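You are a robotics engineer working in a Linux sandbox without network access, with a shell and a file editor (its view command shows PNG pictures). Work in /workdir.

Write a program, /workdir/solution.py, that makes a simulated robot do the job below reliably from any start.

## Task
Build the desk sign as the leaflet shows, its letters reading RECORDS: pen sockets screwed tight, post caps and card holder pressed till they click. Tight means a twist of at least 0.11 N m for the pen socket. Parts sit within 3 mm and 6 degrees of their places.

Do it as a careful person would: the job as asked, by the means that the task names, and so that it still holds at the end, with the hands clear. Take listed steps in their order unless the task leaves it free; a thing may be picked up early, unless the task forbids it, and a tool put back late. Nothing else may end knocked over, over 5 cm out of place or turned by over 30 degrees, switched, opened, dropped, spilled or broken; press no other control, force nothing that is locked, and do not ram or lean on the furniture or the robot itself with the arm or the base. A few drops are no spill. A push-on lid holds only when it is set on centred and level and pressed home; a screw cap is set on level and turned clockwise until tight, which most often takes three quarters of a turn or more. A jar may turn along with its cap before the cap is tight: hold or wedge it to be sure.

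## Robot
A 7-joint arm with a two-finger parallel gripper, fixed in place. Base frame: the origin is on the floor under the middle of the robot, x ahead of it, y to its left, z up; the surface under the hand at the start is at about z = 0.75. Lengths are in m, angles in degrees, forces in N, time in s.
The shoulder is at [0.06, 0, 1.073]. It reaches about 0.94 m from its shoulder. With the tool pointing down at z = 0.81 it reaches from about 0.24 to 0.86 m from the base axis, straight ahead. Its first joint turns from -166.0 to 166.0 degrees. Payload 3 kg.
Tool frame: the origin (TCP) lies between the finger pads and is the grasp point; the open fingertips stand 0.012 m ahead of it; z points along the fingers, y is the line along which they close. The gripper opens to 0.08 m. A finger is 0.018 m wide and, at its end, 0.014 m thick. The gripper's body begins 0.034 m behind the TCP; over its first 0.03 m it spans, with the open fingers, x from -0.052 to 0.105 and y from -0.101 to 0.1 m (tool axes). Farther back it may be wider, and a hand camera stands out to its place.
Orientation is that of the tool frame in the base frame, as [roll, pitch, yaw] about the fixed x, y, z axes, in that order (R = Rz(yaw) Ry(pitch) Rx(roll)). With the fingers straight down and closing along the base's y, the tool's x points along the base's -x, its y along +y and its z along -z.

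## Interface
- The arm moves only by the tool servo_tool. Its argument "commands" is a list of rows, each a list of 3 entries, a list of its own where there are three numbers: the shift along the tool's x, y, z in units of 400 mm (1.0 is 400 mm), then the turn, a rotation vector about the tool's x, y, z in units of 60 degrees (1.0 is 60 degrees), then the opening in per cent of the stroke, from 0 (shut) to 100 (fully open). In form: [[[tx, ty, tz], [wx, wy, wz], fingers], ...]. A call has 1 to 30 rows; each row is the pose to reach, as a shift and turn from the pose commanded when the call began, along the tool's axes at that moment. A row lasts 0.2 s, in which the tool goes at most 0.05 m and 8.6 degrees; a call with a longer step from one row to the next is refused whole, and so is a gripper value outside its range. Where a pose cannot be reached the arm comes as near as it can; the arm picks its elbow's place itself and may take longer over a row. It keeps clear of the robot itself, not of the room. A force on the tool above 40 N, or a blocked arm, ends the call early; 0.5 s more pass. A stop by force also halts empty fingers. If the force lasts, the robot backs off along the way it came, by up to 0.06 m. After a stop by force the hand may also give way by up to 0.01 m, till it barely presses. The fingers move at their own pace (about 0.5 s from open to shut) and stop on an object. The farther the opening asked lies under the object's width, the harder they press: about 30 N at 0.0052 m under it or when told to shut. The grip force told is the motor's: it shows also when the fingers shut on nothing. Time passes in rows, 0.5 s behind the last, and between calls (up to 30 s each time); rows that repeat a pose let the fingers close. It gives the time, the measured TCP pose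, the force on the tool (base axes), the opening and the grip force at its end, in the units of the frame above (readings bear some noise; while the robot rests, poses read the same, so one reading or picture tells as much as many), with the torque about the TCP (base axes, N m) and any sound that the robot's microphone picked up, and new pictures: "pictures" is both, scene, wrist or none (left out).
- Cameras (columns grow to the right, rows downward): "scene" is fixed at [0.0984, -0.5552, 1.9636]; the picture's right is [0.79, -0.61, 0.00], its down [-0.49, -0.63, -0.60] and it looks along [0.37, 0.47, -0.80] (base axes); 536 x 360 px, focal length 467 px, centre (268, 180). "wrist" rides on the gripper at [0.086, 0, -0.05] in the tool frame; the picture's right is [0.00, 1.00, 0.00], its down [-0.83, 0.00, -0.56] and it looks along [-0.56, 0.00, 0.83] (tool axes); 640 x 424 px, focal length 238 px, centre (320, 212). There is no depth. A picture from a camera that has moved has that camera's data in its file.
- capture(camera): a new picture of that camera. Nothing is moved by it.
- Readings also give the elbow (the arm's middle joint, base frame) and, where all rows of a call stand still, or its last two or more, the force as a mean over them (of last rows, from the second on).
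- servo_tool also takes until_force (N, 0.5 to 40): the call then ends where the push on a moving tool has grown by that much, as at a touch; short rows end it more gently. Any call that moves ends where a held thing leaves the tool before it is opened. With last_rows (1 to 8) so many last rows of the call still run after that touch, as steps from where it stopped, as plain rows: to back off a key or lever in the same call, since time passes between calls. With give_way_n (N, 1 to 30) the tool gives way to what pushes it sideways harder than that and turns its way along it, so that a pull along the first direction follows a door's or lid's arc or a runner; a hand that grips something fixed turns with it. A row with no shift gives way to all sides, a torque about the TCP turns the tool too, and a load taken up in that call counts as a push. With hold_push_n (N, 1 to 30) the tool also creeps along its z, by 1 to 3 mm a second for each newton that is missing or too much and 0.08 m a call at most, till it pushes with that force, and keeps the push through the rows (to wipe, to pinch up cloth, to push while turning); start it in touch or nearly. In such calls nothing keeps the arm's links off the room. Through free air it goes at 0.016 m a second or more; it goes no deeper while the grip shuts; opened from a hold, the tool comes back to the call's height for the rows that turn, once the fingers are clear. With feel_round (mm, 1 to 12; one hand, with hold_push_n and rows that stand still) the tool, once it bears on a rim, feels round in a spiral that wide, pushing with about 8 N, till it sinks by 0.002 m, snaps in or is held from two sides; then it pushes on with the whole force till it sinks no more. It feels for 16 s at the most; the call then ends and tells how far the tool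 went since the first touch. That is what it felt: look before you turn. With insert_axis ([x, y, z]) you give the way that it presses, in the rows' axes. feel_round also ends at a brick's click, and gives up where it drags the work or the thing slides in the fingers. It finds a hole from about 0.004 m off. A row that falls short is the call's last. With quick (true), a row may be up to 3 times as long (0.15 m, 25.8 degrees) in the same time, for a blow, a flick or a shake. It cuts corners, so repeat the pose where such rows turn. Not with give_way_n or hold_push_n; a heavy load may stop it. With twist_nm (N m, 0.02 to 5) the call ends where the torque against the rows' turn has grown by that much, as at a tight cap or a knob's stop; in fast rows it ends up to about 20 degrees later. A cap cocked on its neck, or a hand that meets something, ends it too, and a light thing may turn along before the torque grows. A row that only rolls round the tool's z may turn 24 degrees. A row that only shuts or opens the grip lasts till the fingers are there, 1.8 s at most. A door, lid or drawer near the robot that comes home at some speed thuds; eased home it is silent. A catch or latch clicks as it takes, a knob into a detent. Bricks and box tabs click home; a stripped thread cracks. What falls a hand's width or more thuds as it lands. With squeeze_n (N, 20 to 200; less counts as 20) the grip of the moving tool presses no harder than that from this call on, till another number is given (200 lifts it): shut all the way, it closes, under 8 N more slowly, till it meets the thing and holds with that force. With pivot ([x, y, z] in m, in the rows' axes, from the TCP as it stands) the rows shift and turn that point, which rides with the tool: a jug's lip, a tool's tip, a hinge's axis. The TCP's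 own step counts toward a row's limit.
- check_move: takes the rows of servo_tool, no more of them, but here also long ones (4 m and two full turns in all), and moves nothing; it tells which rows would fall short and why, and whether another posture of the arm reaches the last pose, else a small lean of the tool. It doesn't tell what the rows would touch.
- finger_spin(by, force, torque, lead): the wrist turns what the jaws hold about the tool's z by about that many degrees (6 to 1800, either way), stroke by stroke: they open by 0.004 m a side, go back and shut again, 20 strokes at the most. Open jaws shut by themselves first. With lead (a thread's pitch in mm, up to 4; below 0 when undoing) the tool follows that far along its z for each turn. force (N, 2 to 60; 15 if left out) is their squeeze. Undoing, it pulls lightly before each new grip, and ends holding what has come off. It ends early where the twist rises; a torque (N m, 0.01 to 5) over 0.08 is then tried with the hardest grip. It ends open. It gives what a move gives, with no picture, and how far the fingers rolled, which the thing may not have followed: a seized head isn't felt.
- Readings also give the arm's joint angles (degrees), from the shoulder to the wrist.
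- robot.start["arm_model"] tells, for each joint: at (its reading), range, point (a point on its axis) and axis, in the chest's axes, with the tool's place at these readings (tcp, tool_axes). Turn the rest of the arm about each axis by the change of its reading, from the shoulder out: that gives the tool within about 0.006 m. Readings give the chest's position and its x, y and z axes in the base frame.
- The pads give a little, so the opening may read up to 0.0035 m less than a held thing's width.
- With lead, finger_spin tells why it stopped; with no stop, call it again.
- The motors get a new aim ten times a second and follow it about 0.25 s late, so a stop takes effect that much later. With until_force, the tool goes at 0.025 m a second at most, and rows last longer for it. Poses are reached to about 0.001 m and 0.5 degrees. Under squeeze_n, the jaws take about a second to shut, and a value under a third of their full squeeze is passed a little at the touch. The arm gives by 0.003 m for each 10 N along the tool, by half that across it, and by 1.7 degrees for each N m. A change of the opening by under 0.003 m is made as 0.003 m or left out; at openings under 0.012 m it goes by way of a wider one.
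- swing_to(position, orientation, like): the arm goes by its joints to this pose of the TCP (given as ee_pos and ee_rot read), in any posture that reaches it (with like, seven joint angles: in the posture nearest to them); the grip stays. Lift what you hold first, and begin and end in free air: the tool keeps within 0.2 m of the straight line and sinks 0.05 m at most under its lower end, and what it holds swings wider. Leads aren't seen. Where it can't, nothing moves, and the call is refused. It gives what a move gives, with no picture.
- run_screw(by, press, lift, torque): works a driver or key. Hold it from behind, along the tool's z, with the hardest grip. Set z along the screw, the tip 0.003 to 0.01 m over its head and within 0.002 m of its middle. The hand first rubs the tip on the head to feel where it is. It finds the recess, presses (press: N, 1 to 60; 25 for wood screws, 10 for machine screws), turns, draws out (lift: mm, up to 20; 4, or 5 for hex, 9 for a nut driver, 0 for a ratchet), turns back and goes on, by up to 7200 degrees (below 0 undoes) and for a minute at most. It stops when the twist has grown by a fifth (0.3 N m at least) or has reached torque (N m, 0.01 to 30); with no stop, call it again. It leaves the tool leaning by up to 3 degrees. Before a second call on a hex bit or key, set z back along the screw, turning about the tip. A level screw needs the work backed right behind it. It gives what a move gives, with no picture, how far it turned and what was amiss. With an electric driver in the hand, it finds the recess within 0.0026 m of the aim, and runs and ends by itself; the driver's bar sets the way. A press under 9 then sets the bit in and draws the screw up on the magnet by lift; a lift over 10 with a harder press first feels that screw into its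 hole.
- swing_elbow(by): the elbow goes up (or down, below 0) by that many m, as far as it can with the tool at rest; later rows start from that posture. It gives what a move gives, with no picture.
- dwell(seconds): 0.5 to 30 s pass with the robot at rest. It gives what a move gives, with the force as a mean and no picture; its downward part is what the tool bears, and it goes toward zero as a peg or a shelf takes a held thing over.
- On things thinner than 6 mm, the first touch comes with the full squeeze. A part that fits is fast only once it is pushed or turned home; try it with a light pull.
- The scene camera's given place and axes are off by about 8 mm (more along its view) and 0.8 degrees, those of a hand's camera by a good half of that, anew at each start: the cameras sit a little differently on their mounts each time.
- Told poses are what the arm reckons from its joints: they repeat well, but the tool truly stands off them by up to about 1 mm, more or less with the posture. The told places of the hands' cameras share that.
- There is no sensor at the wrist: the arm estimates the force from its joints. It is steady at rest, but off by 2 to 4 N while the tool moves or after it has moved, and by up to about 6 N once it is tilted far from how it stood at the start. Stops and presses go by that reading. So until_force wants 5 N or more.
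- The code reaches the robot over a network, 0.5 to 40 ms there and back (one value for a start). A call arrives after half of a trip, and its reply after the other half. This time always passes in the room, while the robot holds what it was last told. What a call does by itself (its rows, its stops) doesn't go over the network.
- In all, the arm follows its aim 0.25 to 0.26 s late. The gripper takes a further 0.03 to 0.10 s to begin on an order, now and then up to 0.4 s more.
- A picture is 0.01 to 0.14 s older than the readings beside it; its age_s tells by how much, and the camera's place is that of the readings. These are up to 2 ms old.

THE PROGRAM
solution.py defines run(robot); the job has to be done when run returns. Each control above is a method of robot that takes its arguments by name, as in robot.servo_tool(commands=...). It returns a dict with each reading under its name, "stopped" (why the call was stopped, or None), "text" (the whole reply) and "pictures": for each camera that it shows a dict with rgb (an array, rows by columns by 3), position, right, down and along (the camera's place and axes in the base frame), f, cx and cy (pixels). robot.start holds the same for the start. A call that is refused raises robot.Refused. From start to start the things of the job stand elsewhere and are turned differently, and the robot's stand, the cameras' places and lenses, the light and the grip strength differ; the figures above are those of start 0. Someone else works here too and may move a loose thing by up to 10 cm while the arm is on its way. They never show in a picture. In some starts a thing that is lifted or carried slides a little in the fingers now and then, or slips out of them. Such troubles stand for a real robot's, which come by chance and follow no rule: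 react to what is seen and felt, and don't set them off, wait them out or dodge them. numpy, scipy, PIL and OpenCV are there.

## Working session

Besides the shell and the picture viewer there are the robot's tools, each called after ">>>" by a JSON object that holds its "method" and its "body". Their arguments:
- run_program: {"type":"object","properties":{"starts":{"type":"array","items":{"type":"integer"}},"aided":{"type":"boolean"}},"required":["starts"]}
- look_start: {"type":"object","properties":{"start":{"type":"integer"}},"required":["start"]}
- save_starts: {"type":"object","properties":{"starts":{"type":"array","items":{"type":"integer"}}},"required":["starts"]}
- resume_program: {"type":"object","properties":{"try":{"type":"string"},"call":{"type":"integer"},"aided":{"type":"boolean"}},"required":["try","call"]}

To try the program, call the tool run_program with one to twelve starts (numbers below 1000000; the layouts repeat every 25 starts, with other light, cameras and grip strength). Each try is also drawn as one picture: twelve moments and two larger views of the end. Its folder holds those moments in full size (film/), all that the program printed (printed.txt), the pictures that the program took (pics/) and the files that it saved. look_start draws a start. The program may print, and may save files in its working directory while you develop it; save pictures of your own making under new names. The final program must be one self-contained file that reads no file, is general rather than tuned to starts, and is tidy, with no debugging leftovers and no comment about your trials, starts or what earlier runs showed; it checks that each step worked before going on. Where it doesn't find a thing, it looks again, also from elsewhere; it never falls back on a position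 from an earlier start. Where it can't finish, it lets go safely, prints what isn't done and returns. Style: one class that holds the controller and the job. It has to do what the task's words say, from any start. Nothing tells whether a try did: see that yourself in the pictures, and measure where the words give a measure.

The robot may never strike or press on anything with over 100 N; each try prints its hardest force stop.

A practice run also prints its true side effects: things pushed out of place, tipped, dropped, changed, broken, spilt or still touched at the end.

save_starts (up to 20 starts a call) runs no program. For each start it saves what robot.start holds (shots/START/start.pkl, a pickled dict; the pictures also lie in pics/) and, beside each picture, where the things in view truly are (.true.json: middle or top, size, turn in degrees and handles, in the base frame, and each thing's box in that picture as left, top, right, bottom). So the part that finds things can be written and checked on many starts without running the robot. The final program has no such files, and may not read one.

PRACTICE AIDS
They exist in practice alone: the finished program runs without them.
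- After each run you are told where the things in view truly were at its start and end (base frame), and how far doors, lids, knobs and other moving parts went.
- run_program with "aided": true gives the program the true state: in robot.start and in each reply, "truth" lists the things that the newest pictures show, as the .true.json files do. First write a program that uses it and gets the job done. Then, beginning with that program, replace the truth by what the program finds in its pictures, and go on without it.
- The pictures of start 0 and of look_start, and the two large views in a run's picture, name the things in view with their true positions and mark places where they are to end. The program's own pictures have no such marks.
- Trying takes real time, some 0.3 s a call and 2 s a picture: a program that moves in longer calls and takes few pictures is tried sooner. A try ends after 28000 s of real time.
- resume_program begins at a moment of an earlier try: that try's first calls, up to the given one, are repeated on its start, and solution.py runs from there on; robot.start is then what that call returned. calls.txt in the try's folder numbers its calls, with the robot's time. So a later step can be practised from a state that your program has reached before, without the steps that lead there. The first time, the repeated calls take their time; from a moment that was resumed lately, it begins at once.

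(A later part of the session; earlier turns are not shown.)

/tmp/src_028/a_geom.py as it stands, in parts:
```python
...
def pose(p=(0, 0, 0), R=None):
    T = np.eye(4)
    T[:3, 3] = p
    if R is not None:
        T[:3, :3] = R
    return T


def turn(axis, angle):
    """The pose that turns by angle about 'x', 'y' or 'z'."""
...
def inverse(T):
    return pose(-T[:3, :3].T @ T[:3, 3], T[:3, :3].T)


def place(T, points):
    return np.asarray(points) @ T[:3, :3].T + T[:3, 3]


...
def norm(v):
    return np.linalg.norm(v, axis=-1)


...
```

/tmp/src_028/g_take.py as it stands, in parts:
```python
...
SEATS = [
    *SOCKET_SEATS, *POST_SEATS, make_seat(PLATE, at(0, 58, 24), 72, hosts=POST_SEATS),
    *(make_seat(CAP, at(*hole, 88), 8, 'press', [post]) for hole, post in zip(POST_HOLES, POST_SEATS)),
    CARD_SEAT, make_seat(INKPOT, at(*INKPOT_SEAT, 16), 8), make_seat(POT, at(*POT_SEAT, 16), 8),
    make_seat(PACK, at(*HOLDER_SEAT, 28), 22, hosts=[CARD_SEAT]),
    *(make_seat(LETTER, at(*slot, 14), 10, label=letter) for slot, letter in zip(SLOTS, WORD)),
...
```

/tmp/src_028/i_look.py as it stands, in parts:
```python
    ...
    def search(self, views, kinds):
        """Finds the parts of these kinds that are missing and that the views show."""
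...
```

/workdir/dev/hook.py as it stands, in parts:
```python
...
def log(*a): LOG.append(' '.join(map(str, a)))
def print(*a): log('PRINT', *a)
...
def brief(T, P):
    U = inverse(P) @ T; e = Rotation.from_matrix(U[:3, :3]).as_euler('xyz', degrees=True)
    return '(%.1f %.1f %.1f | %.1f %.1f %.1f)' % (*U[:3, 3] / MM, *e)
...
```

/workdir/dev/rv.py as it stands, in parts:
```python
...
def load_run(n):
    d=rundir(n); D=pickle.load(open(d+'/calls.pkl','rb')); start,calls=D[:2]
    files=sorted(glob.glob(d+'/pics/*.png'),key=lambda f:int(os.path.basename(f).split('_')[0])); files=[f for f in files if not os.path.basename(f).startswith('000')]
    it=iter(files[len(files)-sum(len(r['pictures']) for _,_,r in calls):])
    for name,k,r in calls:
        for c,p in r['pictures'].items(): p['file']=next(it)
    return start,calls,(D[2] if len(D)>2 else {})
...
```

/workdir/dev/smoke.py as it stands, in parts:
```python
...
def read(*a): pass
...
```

```bash
cd /workdir; for s in 0 3 5 11 20 25 28 45; do echo == $s; grep -E "TRUTH" runs/030_start$s/log.txt | awk '{$1="";print}' | sed 's/ est.*//; s/ pen tilt//' | tr '\n' ';' | cut -c1-900; echo; grep -E "FLIPPED|NOW|THEN|refused|SLIDE|PRINT" runs/030_start$s/log.txt | cut -c1-170 | tail -9; done
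```

```text
== 0

  SLIDE #119 tray (325.2 12.1 -0.0 | -0.0 0.0 -0.1) by [   0. -120.    0.] tool (365.2 12.0 26.0 | -180.0 -0.0 -105.5) cost 17.6
PRINT a tray cannot be pushed back
PRINT a tray cannot be pushed back
FLIPPED [ 147.8    4.  -143.   122.1    2.5   60.9    3. ]
NOW [ 131.6   11.1 -125.   137.    12.1   50.2   -2.4]
THEN [ 26.4  27.7  20.3 100.4 -11.5  53.8  50.9] (-399.8 -99.4 199.6 | 179.9 0.1 -90.1)
== 3

  SLIDE #422 tray (324.7 15.1 -0.0 | -0.0 0.0 -0.0) by [  -0. -120.    0.] tool (324.7 15.1 26.0 | -180.0 -0.0 -29.9) cost 6.2
PRINT a tray cannot be pushed back
PRINT a tray cannot be pushed back
FLIPPED [ 118.2    5.6 -123.6  121.9    5.7   61.2   -7.9]
NOW [ 136.5   19.3 -141.9  146.4   15.2   50.   -16.7]
THEN [102.5  23.6 -64.8 123.2  28.5  49.9  20.3] (-399.8 -99.9 199.9 | 179.8 -0.1 -89.7)
== 5

PRINT the pen socket is not where it was
  SLIDE #141 tray (325.2 13.9 -0.0 | -0.0 -0.0 -0.1) by [  -0. -120.    0.] tool (325.2 13.9 26.0 | -180.0 -0.0 -90.2) cost 22.2
  SLIDE #151 pen socket (231.3 149.8 10.9 | 90.0 0.0 -170.0) by [  3. -20.   0.] tool (227.4 169.8 36.1 | -180.0 20.0 -75.2) cost 16.0
PRINT a tray cannot be pushed back
PRINT a tray cannot be pushed back
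FLIPPED [-38.9  -3.4  35.  121.6   2.1  61.4  -5.1]
NOW [-38.3   1.3  34.  128.4  -0.7  50.4  -4. ]
THEN [ -2.6  28.7  41.4 105.8 -23.3  54.1  49. ] (-399.6 -100.0 199.9 | -179.9 0.1 -90.0)
== 11

  SLIDE #111 tray (325.2 14.3 -0.0 | 0.0 -0.0 -0.1) by [   0. -170.   -0.] tool (365.2 14.3 26.0 | 180.0 0.0 -90.1) cost 27.8
PRINT a tray cannot be pushed back
PRINT a tray cannot be pushed back
FLIPPED [ 143.2    3.7 -143.   121.7    2.9   61.3   -1. ]
NOW [ 141.    20.1 -139.9  146.5   16.7   50.4  -11.3]
THEN [ 24.9  16.2  19.9 117.1  -7.3  47.9  49. ] (-399.8 -100.8 200.1 | 180.0 -0.1 -90.1)
== 20

PRINT the pen socket is not where it was
  SLIDE #164 tray (319.2 3.6 -0.0 | 0.0 -0.0 -0.8) by [   0. -120.    0.] tool (319.2 3.6 26.0 | -180.0 -0.0 -76.1) cost 16.7
PRINT a tray cannot be pushed back
PRINT a tray cannot be pushed back
FLIPPED [ 140.1    3.7 -140.4  121.5    2.9   61.7   -2.7]
NOW [ 142.5   18.7 -142.2  145.9   14.4   50.1  -11.9]
THEN [ 17.2  15.8  27.4 119.  -10.   47.1  49.2] (-399.9 -100.4 200.1 | 179.9 0.2 -89.8)
== 25

  SLIDE #53 tray (324.9 15.3 -0.0 | 0.0 -0.0 -0.1) by [  -0. -120.   -0.] tool (364.9 15.2 26.0 | -180.0 -0.0 -104.9) cost 18.7
  SLIDE #433 tray (327.5 -88.9 -0.0 | 0.0 -0.0 -0.6) by [ -3. 104.   0.] tool (296.0 -226.6 16.0 | -180.0 0.0 -90.6) cost 9.7
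FLIPPED [-30.1  -3.6  34.8 121.8   2.6  61.3   3.6]
NOW [-27.9  -7.8  34.8 137.4   5.5  49.2   2.9]
THEN [  7.9  34.3  42.6  98.6 -26.8  57.7  60.2] (-400.4 -99.6 200.1 | -180.0 -0.0 -89.9)
== 28

  SLIDE #431 tray (325.1 14.7 -0.0 | -0.0 0.0 0.0) by [  -0. -120.    0.] tool (325.1 14.7 26.0 | 180.0 0.0 -30.0) cost 6.2
PRINT a tray cannot be pushed back
PRINT a tray cannot be pushed back
FLIPPED [ 118.7    5.5 -123.8  121.8    5.1   61.6   -7.3]
NOW [ 137.2   19.1 -142.5  146.5   15.2   49.8  -17. ]
THEN [ 95.3  18.7 -56.5 123.7  21.1  47.7  26. ] (-400.2 -100.5 199.6 | 180.0 0.1 -90.3)
== 45

PRINT no blue pen is to be seen
PRINT no blue pen is to be seen
PRINT no blue pen is to be seen
PRINT no blue pen is to be seen
PRINT a tray cannot be pushed back
PRINT a tray cannot be pushed back
FLIPPED [ 146.4    3.5 -146.3  121.6    1.8   61.4   -1.9]
NOW [ 141.8   18.8 -141.6  145.9   15.5   49.8  -12.5]
THEN [ 18.2  15.9  26.4 118.5  -9.5  47.6  49.1] (-400.3 -99.9 200.9 | -180.0 -0.0 -90.0)
```

```bash
cd /workdir && cat dev/off.py | head -50; python - <<'E'
exec(open('dev/off.py').read())
start,calls,X=load_run('030_start3')
names=set()
for n,k,r in calls:
    for t in r.get('truth') or []: names.add(t['name'])
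print(names)
caps=[i for i,(n,k,r) in enumerate(calls) if n=='capture']
print([t for t in calls[caps[-8]][2]['truth'] if 'pen' in t['name'] or 'plinth' in t['name']])
E
```

```text
"""exec this for offline work on a run: thaw(run, call) gives the builder's state."""
_n=__name__; __name__='x'
exec(open('dev/rv.py').read())
for _f in ['\n'.join(open(f).read() for f in sorted(glob.glob('src/[h-z]_*.py'))), open('dev/hook.py').read()]: exec(_f)
del print; __name__=_n
def thaw(X,n):
    B=Dev.__new__(Dev); vars(B).update(Unpick(io.BytesIO(X['states'][n])).load()); B.robot=Record(calls=[]); B.clicked=False; vars(B).pop('haze',0); vars(B).setdefault('drawn',{}); B.slack=0
    for t in B.things+B.fixtures: t.bother=getattr(t.kind,'bother',np.inf); t.felt=False; vars(t).setdefault('laid',0); vars(t).setdefault('gripped',t.in_hand); vars(t).setdefault('lay',t.T)
    vars(B).setdefault('failed',[]); vars(B).setdefault('chance',np.random.default_rng(0))
    return B
{'red desk pen', 'name plate', 'violet inkpot', 'sign plinth', 'card pack', 'letter block', 'grooved post', 'clip pot', 'blue desk pen'}
[{'name': 'sign plinth', 'centre': [0.584, -0.041, 0.766], 'size': [0.32, 0.16, 0.033], 'yaw': -90.0, 'tilt': 0, 'foot_top_z': [0.75, 0.783]}, {'name': 'red desk pen', 'centre': [0.578, -0.115, 0.854], 'size': [0.011, 0.011, 0.132], 'yaw': -61.0, 'tilt': 3, 'foot_top_z': [0.788, 0.921]}, {'name': 'blue desk pen', 'centre': [0.577, -0.168, 0.854], 'size': [0.011, 0.011, 0.132], 'yaw': 89.0, 'tilt': 4, 'foot_top_z': [0.788, 0.921]}]
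```

```bash
cd /workdir && grep -vE "^     #" runs/030_start45/log.txt | grep -nE "TAKE|PRINT|FORGET|inserted|misfit|STEP" | cut -c1-150 | sed -n 1,75p
```

```text
2:STEP #50 0 pen socket  
4:  TAKE #53 pen socket   (404.0 186.9 10.9 | 90.0 0.0 -130.8) tool (371.7 210.7 22.5 | -165.0 -0.0 -40.8) open 28 cost 13.0 aside cpu 33
9:STEP #71 0 pen socket  
10:  TAKE #71 pen socket   (382.5 -233.9 10.9 | 90.0 -15.0 135.4) tool (409.2 -206.8 21.3 | 180.0 30.0 45.4) open 28 cost 6.9 aside cpu 34
15:STEP #93 0 pen socket  
16:  TAKE #93 pen socket   (400.5 -218.0 -0.0 | 0.0 0.0 -151.1) tool (400.5 -218.0 32.0 | 180.0 -0.0 13.9) open 28 cost 0.2 home cpu 34
23:   inserted #111 [0.1 0.4 4.6 | -0.2 -0.1 0.1]
25:STEP #117 1 pen socket  
29:STEP #130 1 pen socket  
30:  TAKE #130 pen socket   (229.4 168.4 10.9 | 90.0 0.0 95.8) tool (255.4 171.1 18.6 | -180.0 -15.0 -174.2) open 28 cost 10.4 aside cpu 39
35:STEP #148 1 pen socket  
36:  TAKE #148 pen socket   (-402.5 -283.9 10.9 | 90.0 0.0 164.3) tool (-392.2 -247.4 21.3 | 180.0 30.0 74.3) open 28 cost 6.9 aside cpu 40
41:STEP #167 1 pen socket  
42:  TAKE #167 pen socket   (-400.4 -180.7 0.0 | -0.0 0.0 133.9) tool (-400.4 -180.7 32.0 | 180.0 0.0 118.9) open 28 cost 0.1 home cpu 41
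49:   inserted #184 [-0.3 -0.7 4.7 | 0.1 -0.1 -0.2]
51:STEP #191 18 red pen  
52:  TAKE #191 red pen None (422.4 -29.6 18.0 | 1.5 -1.5 -1.0) tool (419.6 -32.3 121.9 | -180.0 2.1 -135.9) open 16 cost 0.7 home cpu 42
60:   inserted #207 [0.6 1.0 -0.8 | -0.1 -0.1 -0.2]
63:   misfit 0.52
64:STEP #211 19 blue pen  
65:  TAKE #211 blue pen None (362.5 -28.4 18.0 | 1.5 -1.5 -1.0) tool (359.7 -31.0 121.9 | 180.0 -2.1 44.1) open 16 cost 0.7 home cpu 44
77:   inserted #232 [1.9 -1.6 1.3 | 0.7 -0.3 -0.2]
80:   misfit 0.27
81:  TAKE #236 red pen None (80.9 -5.8 38.0 | 0.0 -3.1 -0.1) tool (75.3 -5.9 141.9 | 180.0 3.1 179.9) open 16 cost 0.7 home cpu 46
89:   inserted #250 [0.5 1.0 -1.5 | 0.2 -0.2 -0.0]
92:   misfit 1.05
93:  TAKE #255 blue pen None (133.7 -7.9 38.0 | -0.5 -1.5 0.1) tool (130.9 -6.9 142.0 | -179.9 1.6 165.1) open 16 cost 0.7 home cpu 48
101:   inserted #269 [0.6 0.2 -1.0 | 0.0 -0.1 -0.2]
104:   misfit 0.98
105:  TAKE #274 red pen None (82.6 -6.8 38.0 | -0.4 -6.3 -0.1) tool (71.1 -6.1 141.4 | 179.6 -6.3 -0.1) open 16 cost 0.7 home cpu 49
113:   inserted #293 [-0.8 0.3 0.1 | 0.0 0.3 0.2]
116:   misfit 1.33
117:  TAKE #297 blue pen None (136.1 -8.4 38.0 | -0.4 -5.8 -0.2) tool (125.5 -7.6 141.5 | -179.6 5.8 179.8) open 16 cost 0.8 home cpu 51
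125:   inserted #309 [0.4 0.8 -0.6 | 0.1 -0.0 0.1]
128:   misfit 0.76
129:  TAKE #313 red pen None (81.5 -7.6 38.0 | -1.3 0.4 -0.5) tool (82.3 -5.3 142.0 | 178.7 0.4 -0.5) open 16 cost 0.7 home cpu 52
141:   inserted #331 [1.2 0.2 -0.9 | 0.0 -0.2 -0.3]
144:   misfit 1.13
145:  TAKE #336 blue pen None (135.9 -7.1 38.0 | 0.5 -4.5 -0.3) tool (127.7 -7.9 141.7 | 179.5 4.5 179.7) open 16 cost 0.7 home cpu 54
157:   inserted #351 [0.1 -0.1 -1.9 | -0.1 0.1 0.1]
160:   misfit 1.00
161:  TAKE #356 red pen None (83.7 -7.6 38.0 | -1.1 -6.7 -0.1) tool (71.6 -5.6 141.3 | -179.3 -6.8 -15.2) open 16 cost 0.7 home cpu 56
169:   inserted #374 [0.2 -0.1 0.0 | 0.0 0.2 -0.1]
172:   misfit 1.47
173:  TAKE #378 blue pen None (135.6 -8.2 38.0 | -0.1 -5.9 -0.2) tool (124.8 -7.8 141.5 | -179.9 5.9 179.8) open 16 cost 0.9 home cpu 58
176:  FORGET #385 blue pen (124.6 -3.8 38.0 | 2.3 8.9 -0.3)
177:PRINT the fingers did not close on the blue pen
178:STEP #387 19 blue pen  
186:PRINT no blue pen is to be seen
187:STEP #434 19 blue pen  
195:PRINT no blue pen is to be seen
196:STEP #482 19 blue pen  
204:PRINT no blue pen is to be seen
205:STEP #529 19 blue pen  
213:PRINT no blue pen is to be seen
214:STEP #577 19 blue pen  
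222:PRINT no blue pen is to be seen
223:STEP #624 19 blue pen  
231:PRINT no blue pen is to be seen
232:  TAKE #672 red pen None (82.1 -6.6 38.0 | 0.5 0.4 -0.3) tool (82.8 -7.5 142.0 | -179.9 0.6 -45.3) open 16 cost 0.7 home cpu 122
240:   inserted #686 [-0.1 0.8 -0.6 | 0.1 0.3 0.2]
243:   misfit 0.64
244:STEP #691 19 blue pen  
252:PRINT no blue pen is to be seen
253:STEP #741 19 blue pen  
261:PRINT no blue pen is to be seen
262:STEP #789 19 blue pen  
270:PRINT no blue pen is to be seen
271:STEP #838 19 blue pen  
279:PRINT no blue pen is to be seen
280:STEP #886 19 blue pen  
288:PRINT no blue pen is to be seen
289:STEP #933 19 blue pen  
297:PRINT no blue pen is to be seen
298:PRINT a tray cannot be pushed back
```

```bash
cd /workdir && cat > dev/t51.py <<'E'
exec(open('dev/off.py').read())
import re
rows=[]
for s in (0,3,5,11,20,25,28,45):
    r=f'030_start{s}'; start,calls,X=load_run(r); L=open(f'runs/{r}/log.txt').read().split('\n')
    out=[];k={'red':0,'blue':0}; name=None
    for l in L:
        m=re.search(r'TAKE #\d+ (red|blue) pen',l)
        if m: name=m.group(1)
        m=re.search(r'inserted #(\d+)',l)
        if m and name:
            n=int(m.group(1)); i=next(i for i in range(n,len(calls)) if calls[i][0]=='capture')
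            T=calls[i][2]['truth']; pen=[t for t in T if t['name'].startswith(name)]; pl=[t for t in T if 'plinth' in t['name']]
            if pen and pl:
                P=pose(pl[0]['centre'])@turn('z',pl[0]['yaw']); d=place(inverse(P),np.array(pen[0]['centre']))*1000
                seat=SEATS[-2 if name=='red' else -1].T[:3,3]*1000
                off=d[:2]-seat[:2]; out.append('%s%s %d (%.0f %.0f)'%('AB'[k[name]%2],name[0],pen[0]['tilt'],*off)); rows.append((k[name]%2,k[name],pen[0]['tilt'],*off))
            k[name]+=1
    print(s,' | '.join(out))
R=np.array(rows)
for m in (0,1):
    q=R[R[:,0]==m]; print('AB'[m],len(q),'tilt',np.bincount(q[:,2].astype(int)),'off mean',q[:,3:].mean(0).round(1),'norm',np.percentile(norm(q[:,3:]),[50,90,100]).round(1))
print([ (s.kind.name,(s.T[:3,3]*1000).round(1)) for s in SEATS[:2]+SEATS[-2:]])
E
python dev/t51.py; cat src/c_parts.py
```

```text
0 Ar 2 (-3 -0) | Ab 3 (-2 -1) | Br 2 (-2 -0) | Bb 5 (-4 -1) | Ar 3 (-2 -1) | Ab 5 (-3 -1) | Br 3 (-2 -0) | Bb 2 (-2 -1) | Ar 2 (-2 -1) | Ab 3 (-3 -1) | Br 5 (-4 -0) | Bb 5 (-4 -1)
3 Ar 2 (-1 -0) | Ab 4 (-3 1) | Br 3 (-2 2) | Bb 3 (-2 -0) | Ar 3 (-2 -0) | Ab 4 (-3 -1) | Br 3 (-2 -0) | Bb 3 (-2 -0) | Ar 2 (2 -0) | Ab 4 (-3 -1) | Br 3 (-2 -0) | Bb 3 (-2 -0)
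5 Ar 2 (0 2) | Ab 2 (-2 2) | Br 3 (-3 0) | Bb 4 (-4 1) | Ar 3 (-3 1) | Ab 3 (-3 2) | Br 4 (-3 2) | Bb 3 (-3 1) | Ar 3 (-3 1) | Ab 4 (-3 2) | Br 5 (-4 2) | Bb 3 (-3 1)
11 Ar 3 (-3 -1) | Ab 3 (-3 -2) | Br 4 (-3 -0) | Bb 5 (-4 -1) | Ar 1 (1 -0) | Ab 6 (-5 -0) | Br 3 (-3 -1) | Bb 2 (-2 -1) | Ar 6 (-5 1) | Ab 2 (-2 -0) | Br 3 (-3 -0) | Bb 5 (-4 -0)
20 Ar 2 (-2 1) | Ab 2 (-2 1) | Br 3 (-2 1) | Bb 3 (3 2) | Ar 4 (-3 1) | Ab 4 (-2 1) | Br 4 (-2 -1) | Bb 5 (-4 1) | Ar 3 (-3 1) | Ab 6 (-4 1) | Br 5 (-4 1) | Bb 6 (-4 1)
25 Ar 2 (-2 1) | Ab 2 (-3 1) | Br 3 (-3 -0) | Bb 2 (-2 1) | Ar 2 (-2 1) | Ab 2 (-2 -1) | Br 3 (-3 1) | Bb 4 (-3 -1) | Ar 1 (-2 1) | Ab 5 (-4 -1) | Br 3 (-3 1) | Bb 5 (-4 1)
28 Ar 2 (-1 1) | Ab 3 (-2 1) | Br 1 (-2 0) | Bb 3 (-3 0) | Ar 3 (-3 -1) | Ab 3 (-3 0) | Br 2 (-3 0) | Bb 5 (-4 1) | Ar 3 (-3 1) | Ab 3 (-3 1) | Br 2 (-3 0) | Bb 5 (-4 0)
45 Ar 2 (-2 1) | Ab 5 (-4 1) | Br 6 (-4 1) | Bb 5 (-4 -0) | Ar 2 (2 2) | Ab 3 (-3 -0) | Br 6 (-5 2) | Bb 5 (-4 -0) | Ar 2 (2 -0) | Br 3 (-3 -0)
A 47 tilt [ 0  2 17 16  6  3  3] off mean [-2.3  0.4] norm [3.  3.8 5.1]
B 47 tilt [ 0  1  6 19  5 13  3] off mean [-2.9  0.3] norm [3.1 4.1 5.4]
[('pen socket', array([76., -6., 24.])), ('pen socket', array([130.,  -6.,  24.])), ('red pen', array([76., -6., 38.])), ('blue pen', array([130.,  -6.,  38.]))]

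# ---------------------------------------------------------------- the things
# Sizes are in mm. A thing's frame has its origin under its middle, z up and y to its back.

DESK = 0.75
NO_BOXES = np.zeros((0, 4, 4))
SAME = np.eye(4)[None]


def make_shape(edges, boxes, hides_itself=False, round=False, pivot=None, **more):
    boxes = np.vstack(boxes)
    ends = corners(boxes)
    centre = (ends.min(0) + ends.max(0)) / 2
    return Record(edges=np.vstack(edges), boxes=boxes, hides_itself=hides_itself, round=round, centre=centre,
                  pivot=centre if pivot is None else pivot, size=np.ptp(ends, axis=0), **more)


PLINTH_TOP, TRAY_TOP = 24, 14
SLOTS = [(40 * k, -60) for k in range(-3, 4)]
STUDS = [(76, -6), (130, -6)]
POST_HOLES = [(-89.5, 58), (89.5, 58)]
POT_SEAT, HOLDER_SEAT, INKPOT_SEAT = (-126, -6), (-51, -6), (20, -6)

PLINTH = make_shape(
    [recess(rectangle(27, 17, *slot), 14, 22) for slot in SLOTS]
    + [recess(rectangle(19.4, 19.4, *hole), 8, 22) for hole in POST_HOLES]
    + [recess(outline, 16, 22) for outline in (
        circle(37, *POT_SEAT), rectangle(51, 31.2, *HOLDER_SEAT), rectangle(32, 25.1, *INKPOT_SEAT))]
    + [moved_edges(at(*stud), prism(circle(6.2), PLINTH_TOP, 32.3)[::2]) for stud in STUDS],
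    [block(320, 160, 0, PLINTH_TOP)] + [block(6, 6, 0, 33, at(*stud)) for stud in STUDS])

LETTER_TRAY = make_shape([prism(rectangle(260, 240), 0, TRAY_TOP, 4)], [block(260, 240, 0, TRAY_TOP)])
FITTINGS_TRAY = make_shape(
    [LETTER_TRAY.edges, prism(rectangle(109, 29, -65, 85), TRAY_TOP, 32, 4),
     prism(rectangle(109, 29, 70, 85), TRAY_TOP, 50, 4)],
    [LETTER_TRAY.boxes, block(110, 30, 0, 32, at(-65, 85)), block(110, 30, 0, 50, at(70, 85))], True)

SLOPE = turn('x', 52.5)
LEAFLET = make_shape(
    [moved_edges(SLOPE, edge_rows([*a, 4], [*b, 4], UP, UP, HOLLOW, -out, 4))
     for a, b, out, _ in sides(rectangle(425, 320, 0, 162))],
    [box((-214, 214), (0, 335), (-200, 5), SLOPE)], core=box((-170, 170), (0, 335), (-200, 5), SLOPE))

# Seen from the plinth: the desk, and the room that the hand leaves to what else stands on it.
SURROUNDINGS = np.vstack([
    box((-1500, 1500), (-500, 900), (-100, 0)), box((0, 400), (0, 470), (0, 100), at(494, -55, 0, -5)),
    box((-900, -520), (150, 420), (0, 90)), box((-900, 900), (360, 900), (0, 330))])


def spins(step):
    return np.array([turn('z', angle) for angle in range(0, 360, step)])


def with_flip(poses, height):
    """The poses, and the same with the part end over end."""
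    return np.vstack([poses, poses @ at(z=height) @ turn('x', 180)])


def jaw_faces(width, breadth, low, high, heights, frame=np.eye(4), cost=0.0):
    """Two faces to grip, width apart along the frame's y; the heights are where on them."""
    return Record(width=width * MM, breadth=breadth, low=low, high=high, heights=heights, frame=frame, cost=cost)


def make_part(name, count, colour, edges, boxes, twins, faces, ways=SAME, hides_itself=False, **more):
    """Twins are the turns that leave a part the same; ways are those that only keep its outline."""
    more = {'fill': 0.75, 'probes': (7,), 'squeeze': 200, 'bother': 6, 'wobble': 0.01, 'labels': ' ',
            'prints': [], 'tells': [], **more}
    return make_shape(edges, boxes, hides_itself, len(twins) > 4, name=name, count=count, colour=colour,
                      twins=twins, ways=ways, faces=faces, cache={}, **more)


ACROSS = turn('z', 90)
HOLDER_SECTION = [(-15, 0), (15, 0), (15, 34), (7, 34), (7, 12), (-7, 12), (-7, 34), (-15, 34)]

SOCKET = make_part(
    'pen socket', 2, 'brass', [prism(circle(22), 0, 48)], [drum(22, 0, 48)], spins(15),
    [jaw_faces(22, 8, 0, 48, (8, 16, 24, 32, 40)),
     jaw_faces(48, 16, -8, 8, (0,), at(z=24) @ turn('x', 90), 1.5)], with_flip(SAME, 48))
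POST = make_part(
    'post', 2, 'steel', [prism(rectangle(18, 18), 0, 88, 3)], [block(18, 18, 0, 88)], SAME,
    [jaw_faces(18, 18, 0, 88, (10, 27, 44, 61, 78), frame, cost) for frame, cost in ((np.eye(4), 0), (ACROSS, 0.3))],
    with_flip(spins(90), 88), fill=0.2, probes=(10, 84))
PLATE = make_part(
    'name plate', 1, 'teal', [prism(rectangle(172, 5), 0, 60, 4)], [block(172, 5, 0, 60)], spins(180),
    [jaw_faces(5, 130, 0, 60, (10, 30, 48), at(-21))], with_flip(SAME, 60), fill=0.4, bother=np.inf)
CAP = make_part(
    'post cap', 2, 'brass', [prism(rectangle(25, 25), 0, 14)], [block(25, 25, 0, 14)], spins(90),
    [jaw_faces(25, 25, 0, 14, (7,))], with_flip(SAME, 14))
HOLDER = make_part(
    'card holder', 1, 'grey',
    [moved_edges(ACROSS @ turn('x', 90), prism(HOLDER_SECTION, -25, 25)),
     *(edge_rows([*a, 12], [*b, 12], out, out, HOLLOW) for a, b, out, _ in sides(rectangle(50, 30)))],
    [block(50, 30, 0, 12), box((-25, 25), (-15, -7), (0, 34)), box((-25, 25), (7, 15), (0, 34))], spins(180),
    [jaw_faces(30, 50, 0, 34, (10, 17, 24)), jaw_faces(50, 8, 0, 34, (10, 17, 24), ACROSS @ at(11), 0.5)],
    hides_itself=True)
INKPOT = make_part(
    'inkpot', 1, 'violet', [prism(rectangle(29, 22.3), 0, 37), prism(circle(21), 37, 53.5)],
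    [block(30, 23, 0, 38), drum(21, 38, 54)], spins(180),
    [jaw_faces(23, 28, 0, 37, (12, 20, 28)), jaw_faces(30, 21, 0, 37, (12, 20, 28), ACROSS, 0.3)],
    hides_itself=True, fill=0.3)
POT = make_part(
    'clip pot', 1, 'orange', [prism(circle(35.7), 0, 34)], [drum(36, 0, 34)], spins(15),
    [jaw_faces(36, 8, 0, 34, (10, 17, 24))], with_flip(SAME, 34))
PACK = make_part(
    'card pack', 1, 'mint', [prism(rectangle(88, 12), 0, 52, 3)], [block(88, 12, 0, 52)], spins(180),
    [jaw_faces(12, 88, 0, 52, (10, 26, 42)), jaw_faces(52, 12, -44, 44, (-32, 0, 32), at(z=26) @ turn('y', 90) @ ACROSS, 3.0)],
    with_flip(SAME, 52), squeeze=20, bother=20)
LETTER = make_part(
    'letter', 7, 'ivory', [prism(rectangle(25.8, 15.8), 0, 44)], [block(26, 16, 0, 44)], SAME,
    [jaw_faces(16, 26, 0, 44, (7, 14, 22, 30, 37)), jaw_faces(26, 16, 0, 44, (7, 14, 22, 30, 37), ACROSS, 0.3)],
    with_flip(spins(180), 44), probes=(7, 40))
PEN_EDGES = [barrel(1.6, 7, 1, 7.5, 0.25), barrel(10.7, 10.6, 14, 92), barrel(10.6, 7.9, 94, 131), mouth(circle(7.4), 131.5),
             *(edge_rows([*a, z], [*b, z], out, out, HOLLOW) for a, b, out, _ in list(sides(circle(11)))[::2] for z in (58.2, 63))]
RED_PEN, BLUE_PEN = (make_part(
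    f'{colour} pen', 1, colour, PEN_EDGES, [drum(10, 0, 132)], spins(15), [jaw_faces(10, 8, 0, 132, (66, 92, 112))],
    with_flip(SAME, 132), bother=np.inf, wobble=3, pivot=33 * MM * UP)
    for colour in ('red', 'blue'))
PARTS = [PLATE, PACK, RED_PEN, BLUE_PEN, POST, INKPOT, POT, SOCKET, CAP, HOLDER, LETTER]

# Where the trays have seats for parts: the tray, the part and its pose in the tray.
BERTHS = ([(0, LETTER, at(x, -85, 8)) for x in (-90, -30, 30, 90)] + [(0, LETTER, at(x, -20, 8)) for x in (-60, 0, 60)]
          + [(0, POST, at(x, 48, 8)) for x in (-95, -40)]
          + [(0, PLATE, at(0, 100, 8)), (1, PACK, at(-65, 85, 18))]
          + [(1, pen, at(x, 85, 18)) for x in (39, 99) for pen in (RED_PEN, BLUE_PEN)])
```

```bash
cd /workdir && cat > dev/t52.py <<'E'
exec(open('dev/off.py').read())
import re
r=sys.argv[1]; start,calls,X=load_run(r); a,b=int(sys.argv[2]),int(sys.argv[3]); name=sys.argv[4]
S=X['plinth']
for i in range(a,b):
    n,k,rep=calls[i]; T=rep.get('truth') or []; pen=[t for t in T if t['name'].startswith(name)]; pl=[t for t in T if 'plinth' in t['name']]
    tool=pose(rep['ee_pos'],Rotation.from_euler('xyz',rep['ee_rot'],degrees=True).as_matrix()) if 'ee_pos' in rep else None
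    print(i+1,n[:7],brief(tool,S) if tool is not None else '',np.round(np.array(rep.get('ft_force',[0,0,0]))@S[:3,:3],1),'%.1f'%(rep.get('finger_gap',0)*1000),[(np.round(place(inverse(S),np.array(t['centre']))*1000,1).tolist(),t['tilt']) for t in pen+pl],[ (kk,v) for kk,v in k.items() if kk in('until_force','hold_push_n')])
E
python dev/t52.py 030_start45 196 212 red; python dev/t52.py 030_start45 240 256 red; sed -n 51,63p <(grep -vE "^     #" runs/030_start45/log.txt) | cut -c1-150
```

```text
197 capture  [0. 0. 0.] 0.0 [([421.5, -27.8, 84.0], 6), ([1.9, -1.6, 16.0], 0)] []
198 servo_t (421.5 -23.6 122.4 | -174.8 -2.7 -135.6) [-3.2  1.7 -1. ] 23.6 [([421.5, -27.8, 84.0], 6), ([1.9, -1.6, 16.0], 0)] []
199 servo_t (421.6 -23.6 122.4 | -174.8 -2.7 -135.6) [-3.1  1.7 -1. ] 9.6 [([421.5, -27.8, 84.0], 6), ([1.9, -1.6, 16.0], 0)] []
200 servo_t (421.8 -23.8 167.8 | -174.8 -2.7 -135.6) [-3.7  3.  -0.9] 9.9 [([422.5, -27.8, 130.0], 6), ([1.9, -1.6, 16.0], 0)] []
201 servo_t (78.2 -5.4 291.1 | 179.9 -0.1 179.6) [-2.2  2.3 -1.4] 9.9 [([77.9, -5.1, 253.0], 1), ([1.9, -1.6, 16.0], 0)] []
202 servo_t (78.0 -6.6 216.5 | 179.9 -0.1 179.7) [-2.5  0.6 -0.9] 9.6 [([76.9, -6.0, 178.0], 1), ([1.9, -1.6, 16.0], 0)] []
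203 servo_t (77.9 -6.2 190.6 | -179.8 0.4 179.7) [-3.2 -0.7 -1.9] 9.6 [([77.9, -6.1, 152.0], 1), ([1.9, -1.6, 16.0], 0)] [('until_force', 9)]
204 capture  [0. 0. 0.] 0.0 [([77.9, -6.1, 152.0], 1), ([1.9, -1.6, 16.0], 0)] []
205 servo_t (73.6 -7.8 181.0 | -179.9 2.6 -179.9) [-3.4  1.5 -1.3] 9.6 [([74.8, -8.0, 142.0], 1), ([1.9, -1.6, 16.0], 0)] []
206 servo_t (73.4 -8.0 182.2 | -179.6 3.0 179.6) [-3.4  1.5 -1.7] 9.6 [([74.8, -8.0, 143.0], 2), ([1.9, -1.6, 16.0], 0)] []
207 servo_t (74.0 -6.1 142.7 | -179.6 3.0 179.7) [-2.   1.8 -1.3] 9.6 [([75.8, -7.0, 104.0], 2), ([1.9, -1.6, 16.0], 0)] [('until_force', 7)]
208 servo_t (74.0 -6.1 142.8 | -179.6 3.0 -179.8) [-1.9  2.2 -2.4] 16.7 [([75.8, -7.0, 104.0], 2), ([1.9, -1.6, 16.0], 0)] []
209 servo_t (74.0 -6.9 199.0 | -179.6 3.0 -179.9) [-3.7  1.9 -1. ] 16.7 [([75.8, -7.0, 104.0], 2), ([1.9, -1.6, 16.0], 0)] []
210 capture  [0. 0. 0.] 0.0 [([75.8, -7.0, 104.0], 2), ([1.9, -1.6, 16.0], 0)] []
211 capture  [0. 0. 0.] 0.0 [([75.8, -7.0, 104.0], 2), ([1.9, -1.6, 16.0], 0)] []
212 servo_t (264.2 -23.5 199.1 | -179.7 -0.3 -30.8) [-3.2 -0.1 -1.9] 23.6 [([75.8, -7.0, 104.0], 2), ([1.9, -1.6, 16.0], 0)] []
241 servo_t (75.8 -6.0 142.2 | -178.9 3.5 179.9) [-1.8  1.2 -1.7] 23.9 [([75.8, -7.0, 104.0], 2), ([1.9, -1.6, 16.0], 0)] [('until_force', 9)]
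242 capture  [0. 0. 0.] 0.0 [([75.8, -7.0, 104.0], 2), ([1.9, -1.6, 16.0], 0)] []
243 servo_t (76.7 -6.1 141.4 | -179.1 2.4 179.9) [-3.   2.  -1.6] 23.9 [([75.8, -7.0, 104.0], 2), ([1.9, -1.6, 16.0], 0)] []
244 servo_t (76.7 -6.2 141.3 | -179.1 2.4 179.9) [-3.   2.  -1.6] 9.9 [([75.8, -7.0, 104.0], 2), ([1.9, -1.6, 16.0], 0)] []
245 servo_t (76.2 -5.9 190.0 | -179.1 2.4 179.9) [-1.5  0.6 -0.9] 9.9 [([74.8, -7.0, 153.0], 2), ([1.9, -1.6, 16.0], 0)] []
246 servo_t (78.0 -7.4 189.5 | -179.7 0.3 180.0) [-1.7  0.2 -0.9] 9.9 [([75.8, -8.0, 152.0], 0), ([1.9, -1.6, 16.0], 0)] [('until_force', 9)]
247 capture  [0. 0. 0.] 0.0 [([75.8, -8.0, 152.0], 0), ([1.9, -1.6, 16.0], 0)] []
248 servo_t (74.2 -7.1 180.3 | -179.7 2.1 -179.5) [-1.4 -0.2 -0.7] 9.9 [([72.8, -7.0, 143.0], 2), ([1.9, -1.6, 16.0], 0)] []
249 servo_t (75.1 -7.2 180.6 | -179.9 2.8 179.9) [-2.4 -0.2 -1.1] 9.9 [([74.8, -7.0, 143.0], 3), ([1.9, -1.6, 16.0], 0)] []
250 servo_t (74.6 -6.3 141.0 | -179.9 2.8 180.0) [-1.5  1.1  0.5] 9.9 [([74.8, -7.0, 104.0], 4), ([1.9, -1.6, 16.0], 0)] [('until_force', 7)]
251 servo_t (74.6 -6.5 144.6 | -179.9 2.8 180.0) [-1.7  1.4 -0.5] 9.9 [([74.8, -7.0, 108.0], 4), ([1.9, -1.6, 16.0], 0)] []
252 servo_t (74.6 -6.4 144.2 | -179.9 2.8 180.0) [-1.5  1.8 -1.2] 17.7 [([73.8, -7.0, 104.0], 6), ([1.9, -1.6, 16.0], 0)] []
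253 servo_t (74.6 -6.4 202.3 | -179.9 2.8 180.0) [-1.5  2.1 -1.8] 17.7 [([73.8, -7.0, 104.0], 6), ([1.9, -1.6, 16.0], 0)] []
254 capture  [0. 0. 0.] 0.0 [([73.8, -7.0, 104.0], 6), ([1.9, -1.6, 16.0], 0)] []
255 capture  [0. 0. 0.] 0.0 [([73.8, -7.0, 104.0], 6), ([1.9, -1.6, 16.0], 0)] []
256 servo_t (131.0 -7.1 201.5 | -179.6 1.4 164.8) [-3.2  1.1 -2.7] 23.9 [([73.8, -7.0, 104.0], 6), ([1.9, -1.6, 16.0], 0)] []
STEP #191 18 red pen  
  TAKE #191 red pen None (422.4 -29.6 18.0 | 1.5 -1.5 -1.0) tool (419.6 -32.3 121.9 | -180.0 2.1 -135.9) open 16 cost 0.7 home cpu 42
   refit #194 red pen 0.68 (423.9 -33.7 18.0 | -6.0 -0.6 -0.9) [2.6 4.6 -0.3 | -7.5 1.0 -0.1] [0. 0.]
   refit #197 red pen 0.60 (424.8 -33.6 18.0 | -5.5 -1.6 -0.8) [-0.2 -0.6 0.0 | 0.5 -1.0 0.1] [0. 0.]
  OVER #200
   hold #204 0.64 [-1.3 0.1 0.7 | -0.3 2.8 0.0]
   follow #204 plinth 0.58 [-0.1 -0.7 0.0 | 0.0 -0.0 0.1]
   refit #204 pen socket 0.53 (77.1 -7.4 24.0 | -0.0 0.0 -0.2) [-0.8 -0.1 -0.0 | -0.0 -0.0 0.0] [ 3.  -8.5]
   seat [-0.8 -0.1 -0.0 | 0.0 0.0 0.0]
   inserted #207 [0.6 1.0 -0.8 | -0.1 -0.1 -0.2]
   follow #210 plinth 0.50 [-0.0 0.1 -0.0 | -0.0 -0.0 -0.0]
   refit #210 red pen 0.63 (80.9 -5.8 38.0 | 0.0 -3.1 -0.2) [-0.6 1.4 -0.1 | 0.0 -3.1 0.0] [0. 0.]
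   misfit 0.52
```

```bash
cd /workdir && sed -n 1,234p src/i_look.py
```

```text
    def find_plinth(self):
        """Finds the plinth, and with it the camera's true place on the hand."""
        picture = self.robot.start['pictures']['scene']
        for eye in ((0, -100, 270), (0, -160, 330), (0, -60, 240)):
            self.site = site = plinth_site(picture)
            self.fixtures = [make_thing(LEAFLET, site @ at(-10, 120))]
            front = heading(site[:3, 1])
            views = [self.look_near(site, (0, 0, 20), eye, yaw=front, tilt=0)]
            turns = [site @ turn('z', angle) for angle in range(-10, 11)]
            T = best_start(PLINTH, turns, views, NO_BOXES, grid(70, 2), 200)[0]
            T, match = fit(PLINTH, T, views, NO_BOXES, FREE[:3] + FLAT[3:])
            self.site = shifted(T, (DESK - T[2, 3]) * UP)
            if match > 0.5:
                break
            picture = self.robot.capture(camera='scene')['pictures']['scene']
        else:
            raise Trouble('the plinth is not to be seen')
        self.fixtures = [make_thing(LEAFLET, self.site @ at(-10, 140))]
        for eye, yaw, tilt in (((0, -150, 170), 0, 15), ((-90, -50, 200), -70, 0), ((0, -30, 230), 0, -30),
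                               ((90, -50, 200), 70, 0), ((20, 20, 220), 150, -15)):
            views.append(self.look_near(self.site, (0, -25, 20), eye, yaw=front + yaw, tilt=tilt))
        self.site, self.mount = fit_mount(PLINTH, self.site, views)
        self.plinth = make_thing(PLINTH, self.site)
        self.fixtures.append(self.plinth)

    def tour(self, stops, height):
        """Pictures of the desk from the stops that the hand can get to."""
        views = []
        for point, eye in stops:
            try:
                views.append(self.look_near(self.site, (*point, 0), (*eye, height)))
            except Trouble:
                continue
        return views

    def survey(self):
        """Finds the trays, the leaflet and the parts."""
        views, found = self.tour(TOUR, 270), []
        for kind, T in ((LETTER_TRAY, at(-325, 15)), (FITTINGS_TRAY, at(325, 15)), (LEAFLET, at(-10, 152))):
            turns = [self.site @ T @ turn('z', angle) for angle in np.arange(-15, 15.1, 1.5)]
            T = best_start(kind, turns, views, NO_BOXES, grid(36, 3), 60)[0]
            found.append(make_thing(kind, *fit(kind, T, views, NO_BOXES, FLAT, (5, 4, 3, 2, 2))))
        self.trays, self.fixtures = found[:2], found + [self.plinth]
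        self.balance(views)
        self.search(views, PARTS)

    def balance(self, views):
        """Takes the camera's colour cast and brightness from the trays and the desk."""
        def colour(points):
            return np.median(np.vstack([sample(view.rgb, project(view, points)[None])[0][in_sight(view, points, NO_BOXES)]
                                        for view in views]), 0)
        self.gains[:] = WOOD / colour(np.vstack([place(tray.T, grid(100, 20, (TRAY_TOP,))) for tray in self.trays]))
        desk = place(self.site @ at(0, -210), grid(80, 10) * [5, 1, 1])
        self.gains *= min(DESK_SHADE / (self.gains * colour(desk)).mean(), 1)

    def missing(self, kind):
        return kind.count - sum(thing.kind is kind for thing in self.things)

    def adopt(self, guesses, least, views):
        """Takes the best of the guesses for true, as far as such parts are missing; what was wrong before counts less."""
        guesses = list(guesses)
        for thing in guesses:
            thing.worth = thing.score - 0.1 * sum(alike(thing, other) for other in self.lost)
        for thing in sorted(guesses, key=lambda guess: -guess.worth):
            if (min(thing.score, thing.worth + 0.1) > least and self.missing(thing.kind)
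                    and not any(overlap(thing, other) for other in self.things)):
                blockers = self.blockers()
                self.things.append(thing)
                for view in views:
                    read(thing, view, blockers)

    def level(self, points, grow=0.0):
        """The height of the desk, tray or plinth at the points."""
        z = np.full(points.shape[:-1], self.site[2, 3])
        for top in self.fixtures:
            if top.kind is not LEAFLET:
                half = top.kind.boxes[0, 3, :3]
                over = (np.abs(place(inverse(top.T), points)[..., :2]) < half[:2] + grow).all(-1)
                z = np.where(over, np.maximum(z, top.T[2, 3] + 2 * half[2]), z)
        return z

    def levels(self, point):
        """The heights on which a part near the point may rest."""
        return sorted({float(self.level(point, grow)) for grow in (-0.015, 0, 0.015)})

    def at_rest(self, thing):
        """Whether a thing could lie so: not sunk into what bears it, and not in the air."""
        boxes = boxes_of(thing)[None]
        solid = [moved_boxes(top.T, LEAFLET.core) for top in self.fixtures if top.kind is LEAFLET]
        return (middle(thing)[2] > self.level(middle(thing)) + 1 * MM and clearance(boxes, self.world(), 5 * MM)[0] < 5 * MM
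                and clearance(boxes, np.vstack([moved_boxes(self.site, SURROUNDINGS[1:]), *solid]), 0)[0] > -8 * MM)

    def search(self, views, kinds):
        """Finds the parts of these kinds that are missing and that the views show."""
        blockers = self.blockers()
        berths = [(kind, self.trays[tray].T @ T) for tray, kind, T in BERTHS]
        berths += [(seat.kind, self.plinth.T @ seat.T) for seat in self.tried if seat not in self.seated]
        self.adopt([refined(kind, T, best_views(views, kind, T, blockers, 5), blockers)
                    for kind, T in berths if kind in kinds and self.missing(kind)], 0.3, views)
        x, y = np.meshgrid(np.arange(-600, 560, 4), np.arange(-400, 360, 4))
        points = place(self.site, np.dstack([x, y, 0 * x]) * MM)
        points[..., 2] = self.level(points)
        blockers, guesses = self.blockers(), []
        for kind in filter(self.missing, kinds):
            spots = itertools.chain(*zip(*(colour_spots(kind, points, height * MM, views, blockers) for height in kind.probes)))
            for count, spot in enumerate(itertools.islice(spots, 20), 1):
                guesses += filter(self.at_rest, guess_at(kind, spot, self.levels(spot), views, blockers))
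                good = {tuple(np.round(middle(g) / 0.02)) for g in guesses if g.kind is kind and g.score > 0.55}
                if count >= self.missing(kind) + 3 and len(good) >= self.missing(kind):
                    break
        self.adopt(guesses, 0.45, views)
        for kind in filter(self.missing, kinds):
            free = [g for g in guesses if g.kind is kind and not any(overlap(g, o) for o in self.things)]
            for guess in sorted(free, key=lambda g: -g.score)[:2]:
                self.adopt(filter(self.at_rest, guess_leaning(kind, middle(guess), views, self.blockers())), 0.45, views)

    def look_round(self, point, radius, height, count):
        """Pictures of a point from several sides."""
        x, y, _ = place(inverse(self.site), point) / MM
        turns = np.radians(-90 + 360 * np.arange(count) / count)
        return self.tour([((x, y), (x + radius * np.cos(a), y + radius * np.sin(a))) for a in turns], height)

    def seek(self, kind):
        """Looks for missing parts: where one was last, then all over the desk, each time from other places."""
        places = [middle(thing) for thing in self.lost if thing.kind is kind]
        for wide in (False, True) if places else (True,):
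            if self.missing(kind):
                stops = TOUR[::-1] + self.chance.uniform(-50, 50, (len(TOUR), 1, 2))
                views = self.tour(stops, 230) if wide else self.look_round(places[-1], 80, 220, 3)
                for top in (self.plinth, *self.trays):
                    self.follow_up(top, views)
                self.review(views)
                self.search(views, PARTS)

    def forget(self, thing):
        self.things.remove(thing)
        self.lost.append(thing)
        self.seated = {seat: other for seat, other in self.seated.items() if other is not thing}

    def review(self, views):
        """Forgets the things that the views should show well and don't."""
        fast = [self.seated.get(seat) for seat in self.fastened]
        for thing in [thing for thing in self.things if thing is not self.held and thing not in fast]:
            kind, blockers = thing.kind, self.blockers(thing)
            some = [view for view in best_views(views, kind, thing.T, blockers, 3) if norm(view.T[:3, 3] - middle(thing)) < 0.35
                    and edges_in_view(kind, thing.T, view, blockers).share > 0.6]
            if len(some) > 1 and fit(kind, thing.T, some, blockers, (1, 1, 1, 2, 2, 2), (3, 2, 2))[1] < 0.25:
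                self.forget(thing)

    def load(self, top):
        """The parts that stand on the plinth or on a tray."""
        return [thing for thing in self.things if thing is not self.held
                and (np.abs(place(inverse(top.T), middle(thing))[:2]) < top.kind.boxes[0, 3, :2]).all()]

    def follow_up(self, top, views, far=True):
        """Fits the plinth or a tray to new pictures, and moves all that stands on it along."""
        load = self.load(top)
        fixed = {thing: seat.T for seat, thing in self.seated.items()} if top is self.plinth else {
            thing: inverse(top.T) @ thing.T for thing in load}
        edges = np.vstack([top.kind.edges[:0]] + [moved_edges(T, thing.kind.edges) for thing, T in fixed.items()])
        shape = make_shape([top.kind.edges, edges[edges[:, 2] > 2 * top.kind.boxes[0, 3, 2]]],
                           [block(1, 1, 0, 1), top.kind.boxes[1:], *(moved_boxes(T, thing.kind.boxes) for thing, T in fixed.items())], True)
        blockers = self.blockers(top, *fixed)
        shown = sorted(((edges_in_view(shape, top.T, view, blockers).X, view) for view in views), key=lambda pair: -len(pair[0]))
        views = [view for points, view in shown[:6] if len(points) > (150 if far else 40)]
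        if not views:
            return 0.0
        T, match = fit(shape, top.T, views, blockers, FLAT, (5, 4, 3, 2, 2))
        for enough, shifts, angles in ((0.8, grid(9, 1), np.arange(-3, 4)), (0.4 * far, grid(105, 3), np.arange(-15, 16, 1.5))):
            if match < enough:
                turns = [spun(top.T, shown[0][0].mean(0), UP, angle) for angle in angles]
                start = best_start(shape, turns, views[:2], blockers, shifts, 150)[0]
                other, better = fit(shape, start, views, blockers, FLAT, (5, 4, 3, 2, 2))
                if better > 1.1 * match:
                    T, match = other, better
        if match > 0.3:
            for thing in load:
                thing.T = T @ inverse(top.T) @ thing.T
            top.T = T
        return match

    def check_plinth(self):
        """Looks at the whole plinth, which may have moved."""
        front = heading(self.plinth.T[:3, 1])
        views = [self.look_near(self.plinth.T, (0, -20, 20), (0, -110, 250), yaw=front, tilt=0)]
        if self.follow_up(self.plinth, views) < 0.35:
            raise Trouble('the plinth is not where it was')

    def refit(self, thing, view, reach=12):
        """Fits a thing that is at rest to one more picture; tells whether it may be there."""
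        kind, blockers = thing.kind, self.blockers(thing)
        turning = (kind.wobble, kind.wobble, 5) if leans_in_hole(kind, thing.T) else (0.01, 0.01, 5)
        if edges_in_view(kind, thing.T, view, blockers).share < 0.25:
            return True
        T, thing.score = sighted(kind, thing.T, view, blockers, (1.5, 1.5, 0.6), turning)
        if thing.score < 0.8:
            angles = np.linspace(-reach, reach, 7) * 0.04 / norm(kind.size) if abs(thing.T[2, 2]) < 0.97 or not kind.round else [0]
            turns, shifts = [spun(thing.T, middle(thing), UP, angle) for angle in angles], grid(reach, 0.75)
            if leans_in_hole(kind, thing.T):
                turns, shifts = leanings(kind, thing.T), grid(1.5, 1.5)
            start = best_start(kind, turns, [view], blockers, shifts, 120)[0]
            other, match = sighted(kind, start, view, blockers, (3, 3, 0.6), turning)
            if match > 1.2 * thing.score + 0.05:
                T, thing.score = other, match
        if thing.score > 0.33:
            thing.T = shifted(T, (thing.T[2, 3] - T[2, 3]) * UP)
            read(thing, view, blockers)
        return thing.score > 0.33

    def make_sure_of(self, thing, view, reach=12):
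        if not self.refit(thing, view, reach):
            self.forget(thing)
            raise Trouble(f'the {thing.kind.name} is not where it was')

    def look_again(self, thing):
        """Finds out from close by which way up a part lies."""
        kind, views, blockers = thing.kind, self.look_round(middle(thing), 70, 160, 3), self.blockers(thing)
        guesses = [refined(kind, thing.T, views, blockers)]
        guesses += filter(self.at_rest, guess_at(kind, middle(thing), self.levels(middle(thing)), views, blockers))
        thing.T = max(guesses, key=lambda guess: guess.score).T

    def inspect(self, thing, sure):
        """Looks at a thing's telling faces, one after the other, till sure() holds."""
        normals = [thing.T[:3, 2], -thing.T[:3, 2]] + [thing.T[:3, 1], -thing.T[:3, 1]] * bool(thing.kind.prints)
        sights = [unit(normal + 0.9 * UP) for normal in normals if normal[2] > -0.5]
        for sight in sorted(sights, key=lambda sight: norm(middle(thing) + 0.15 * sight - self.tool[:3, 3])):
            if sure():
                break
            try:
                view = self.look_at(middle(thing), middle(thing) + 0.15 * sight)
            except Trouble:
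                continue
            self.make_sure_of(thing, view)
```

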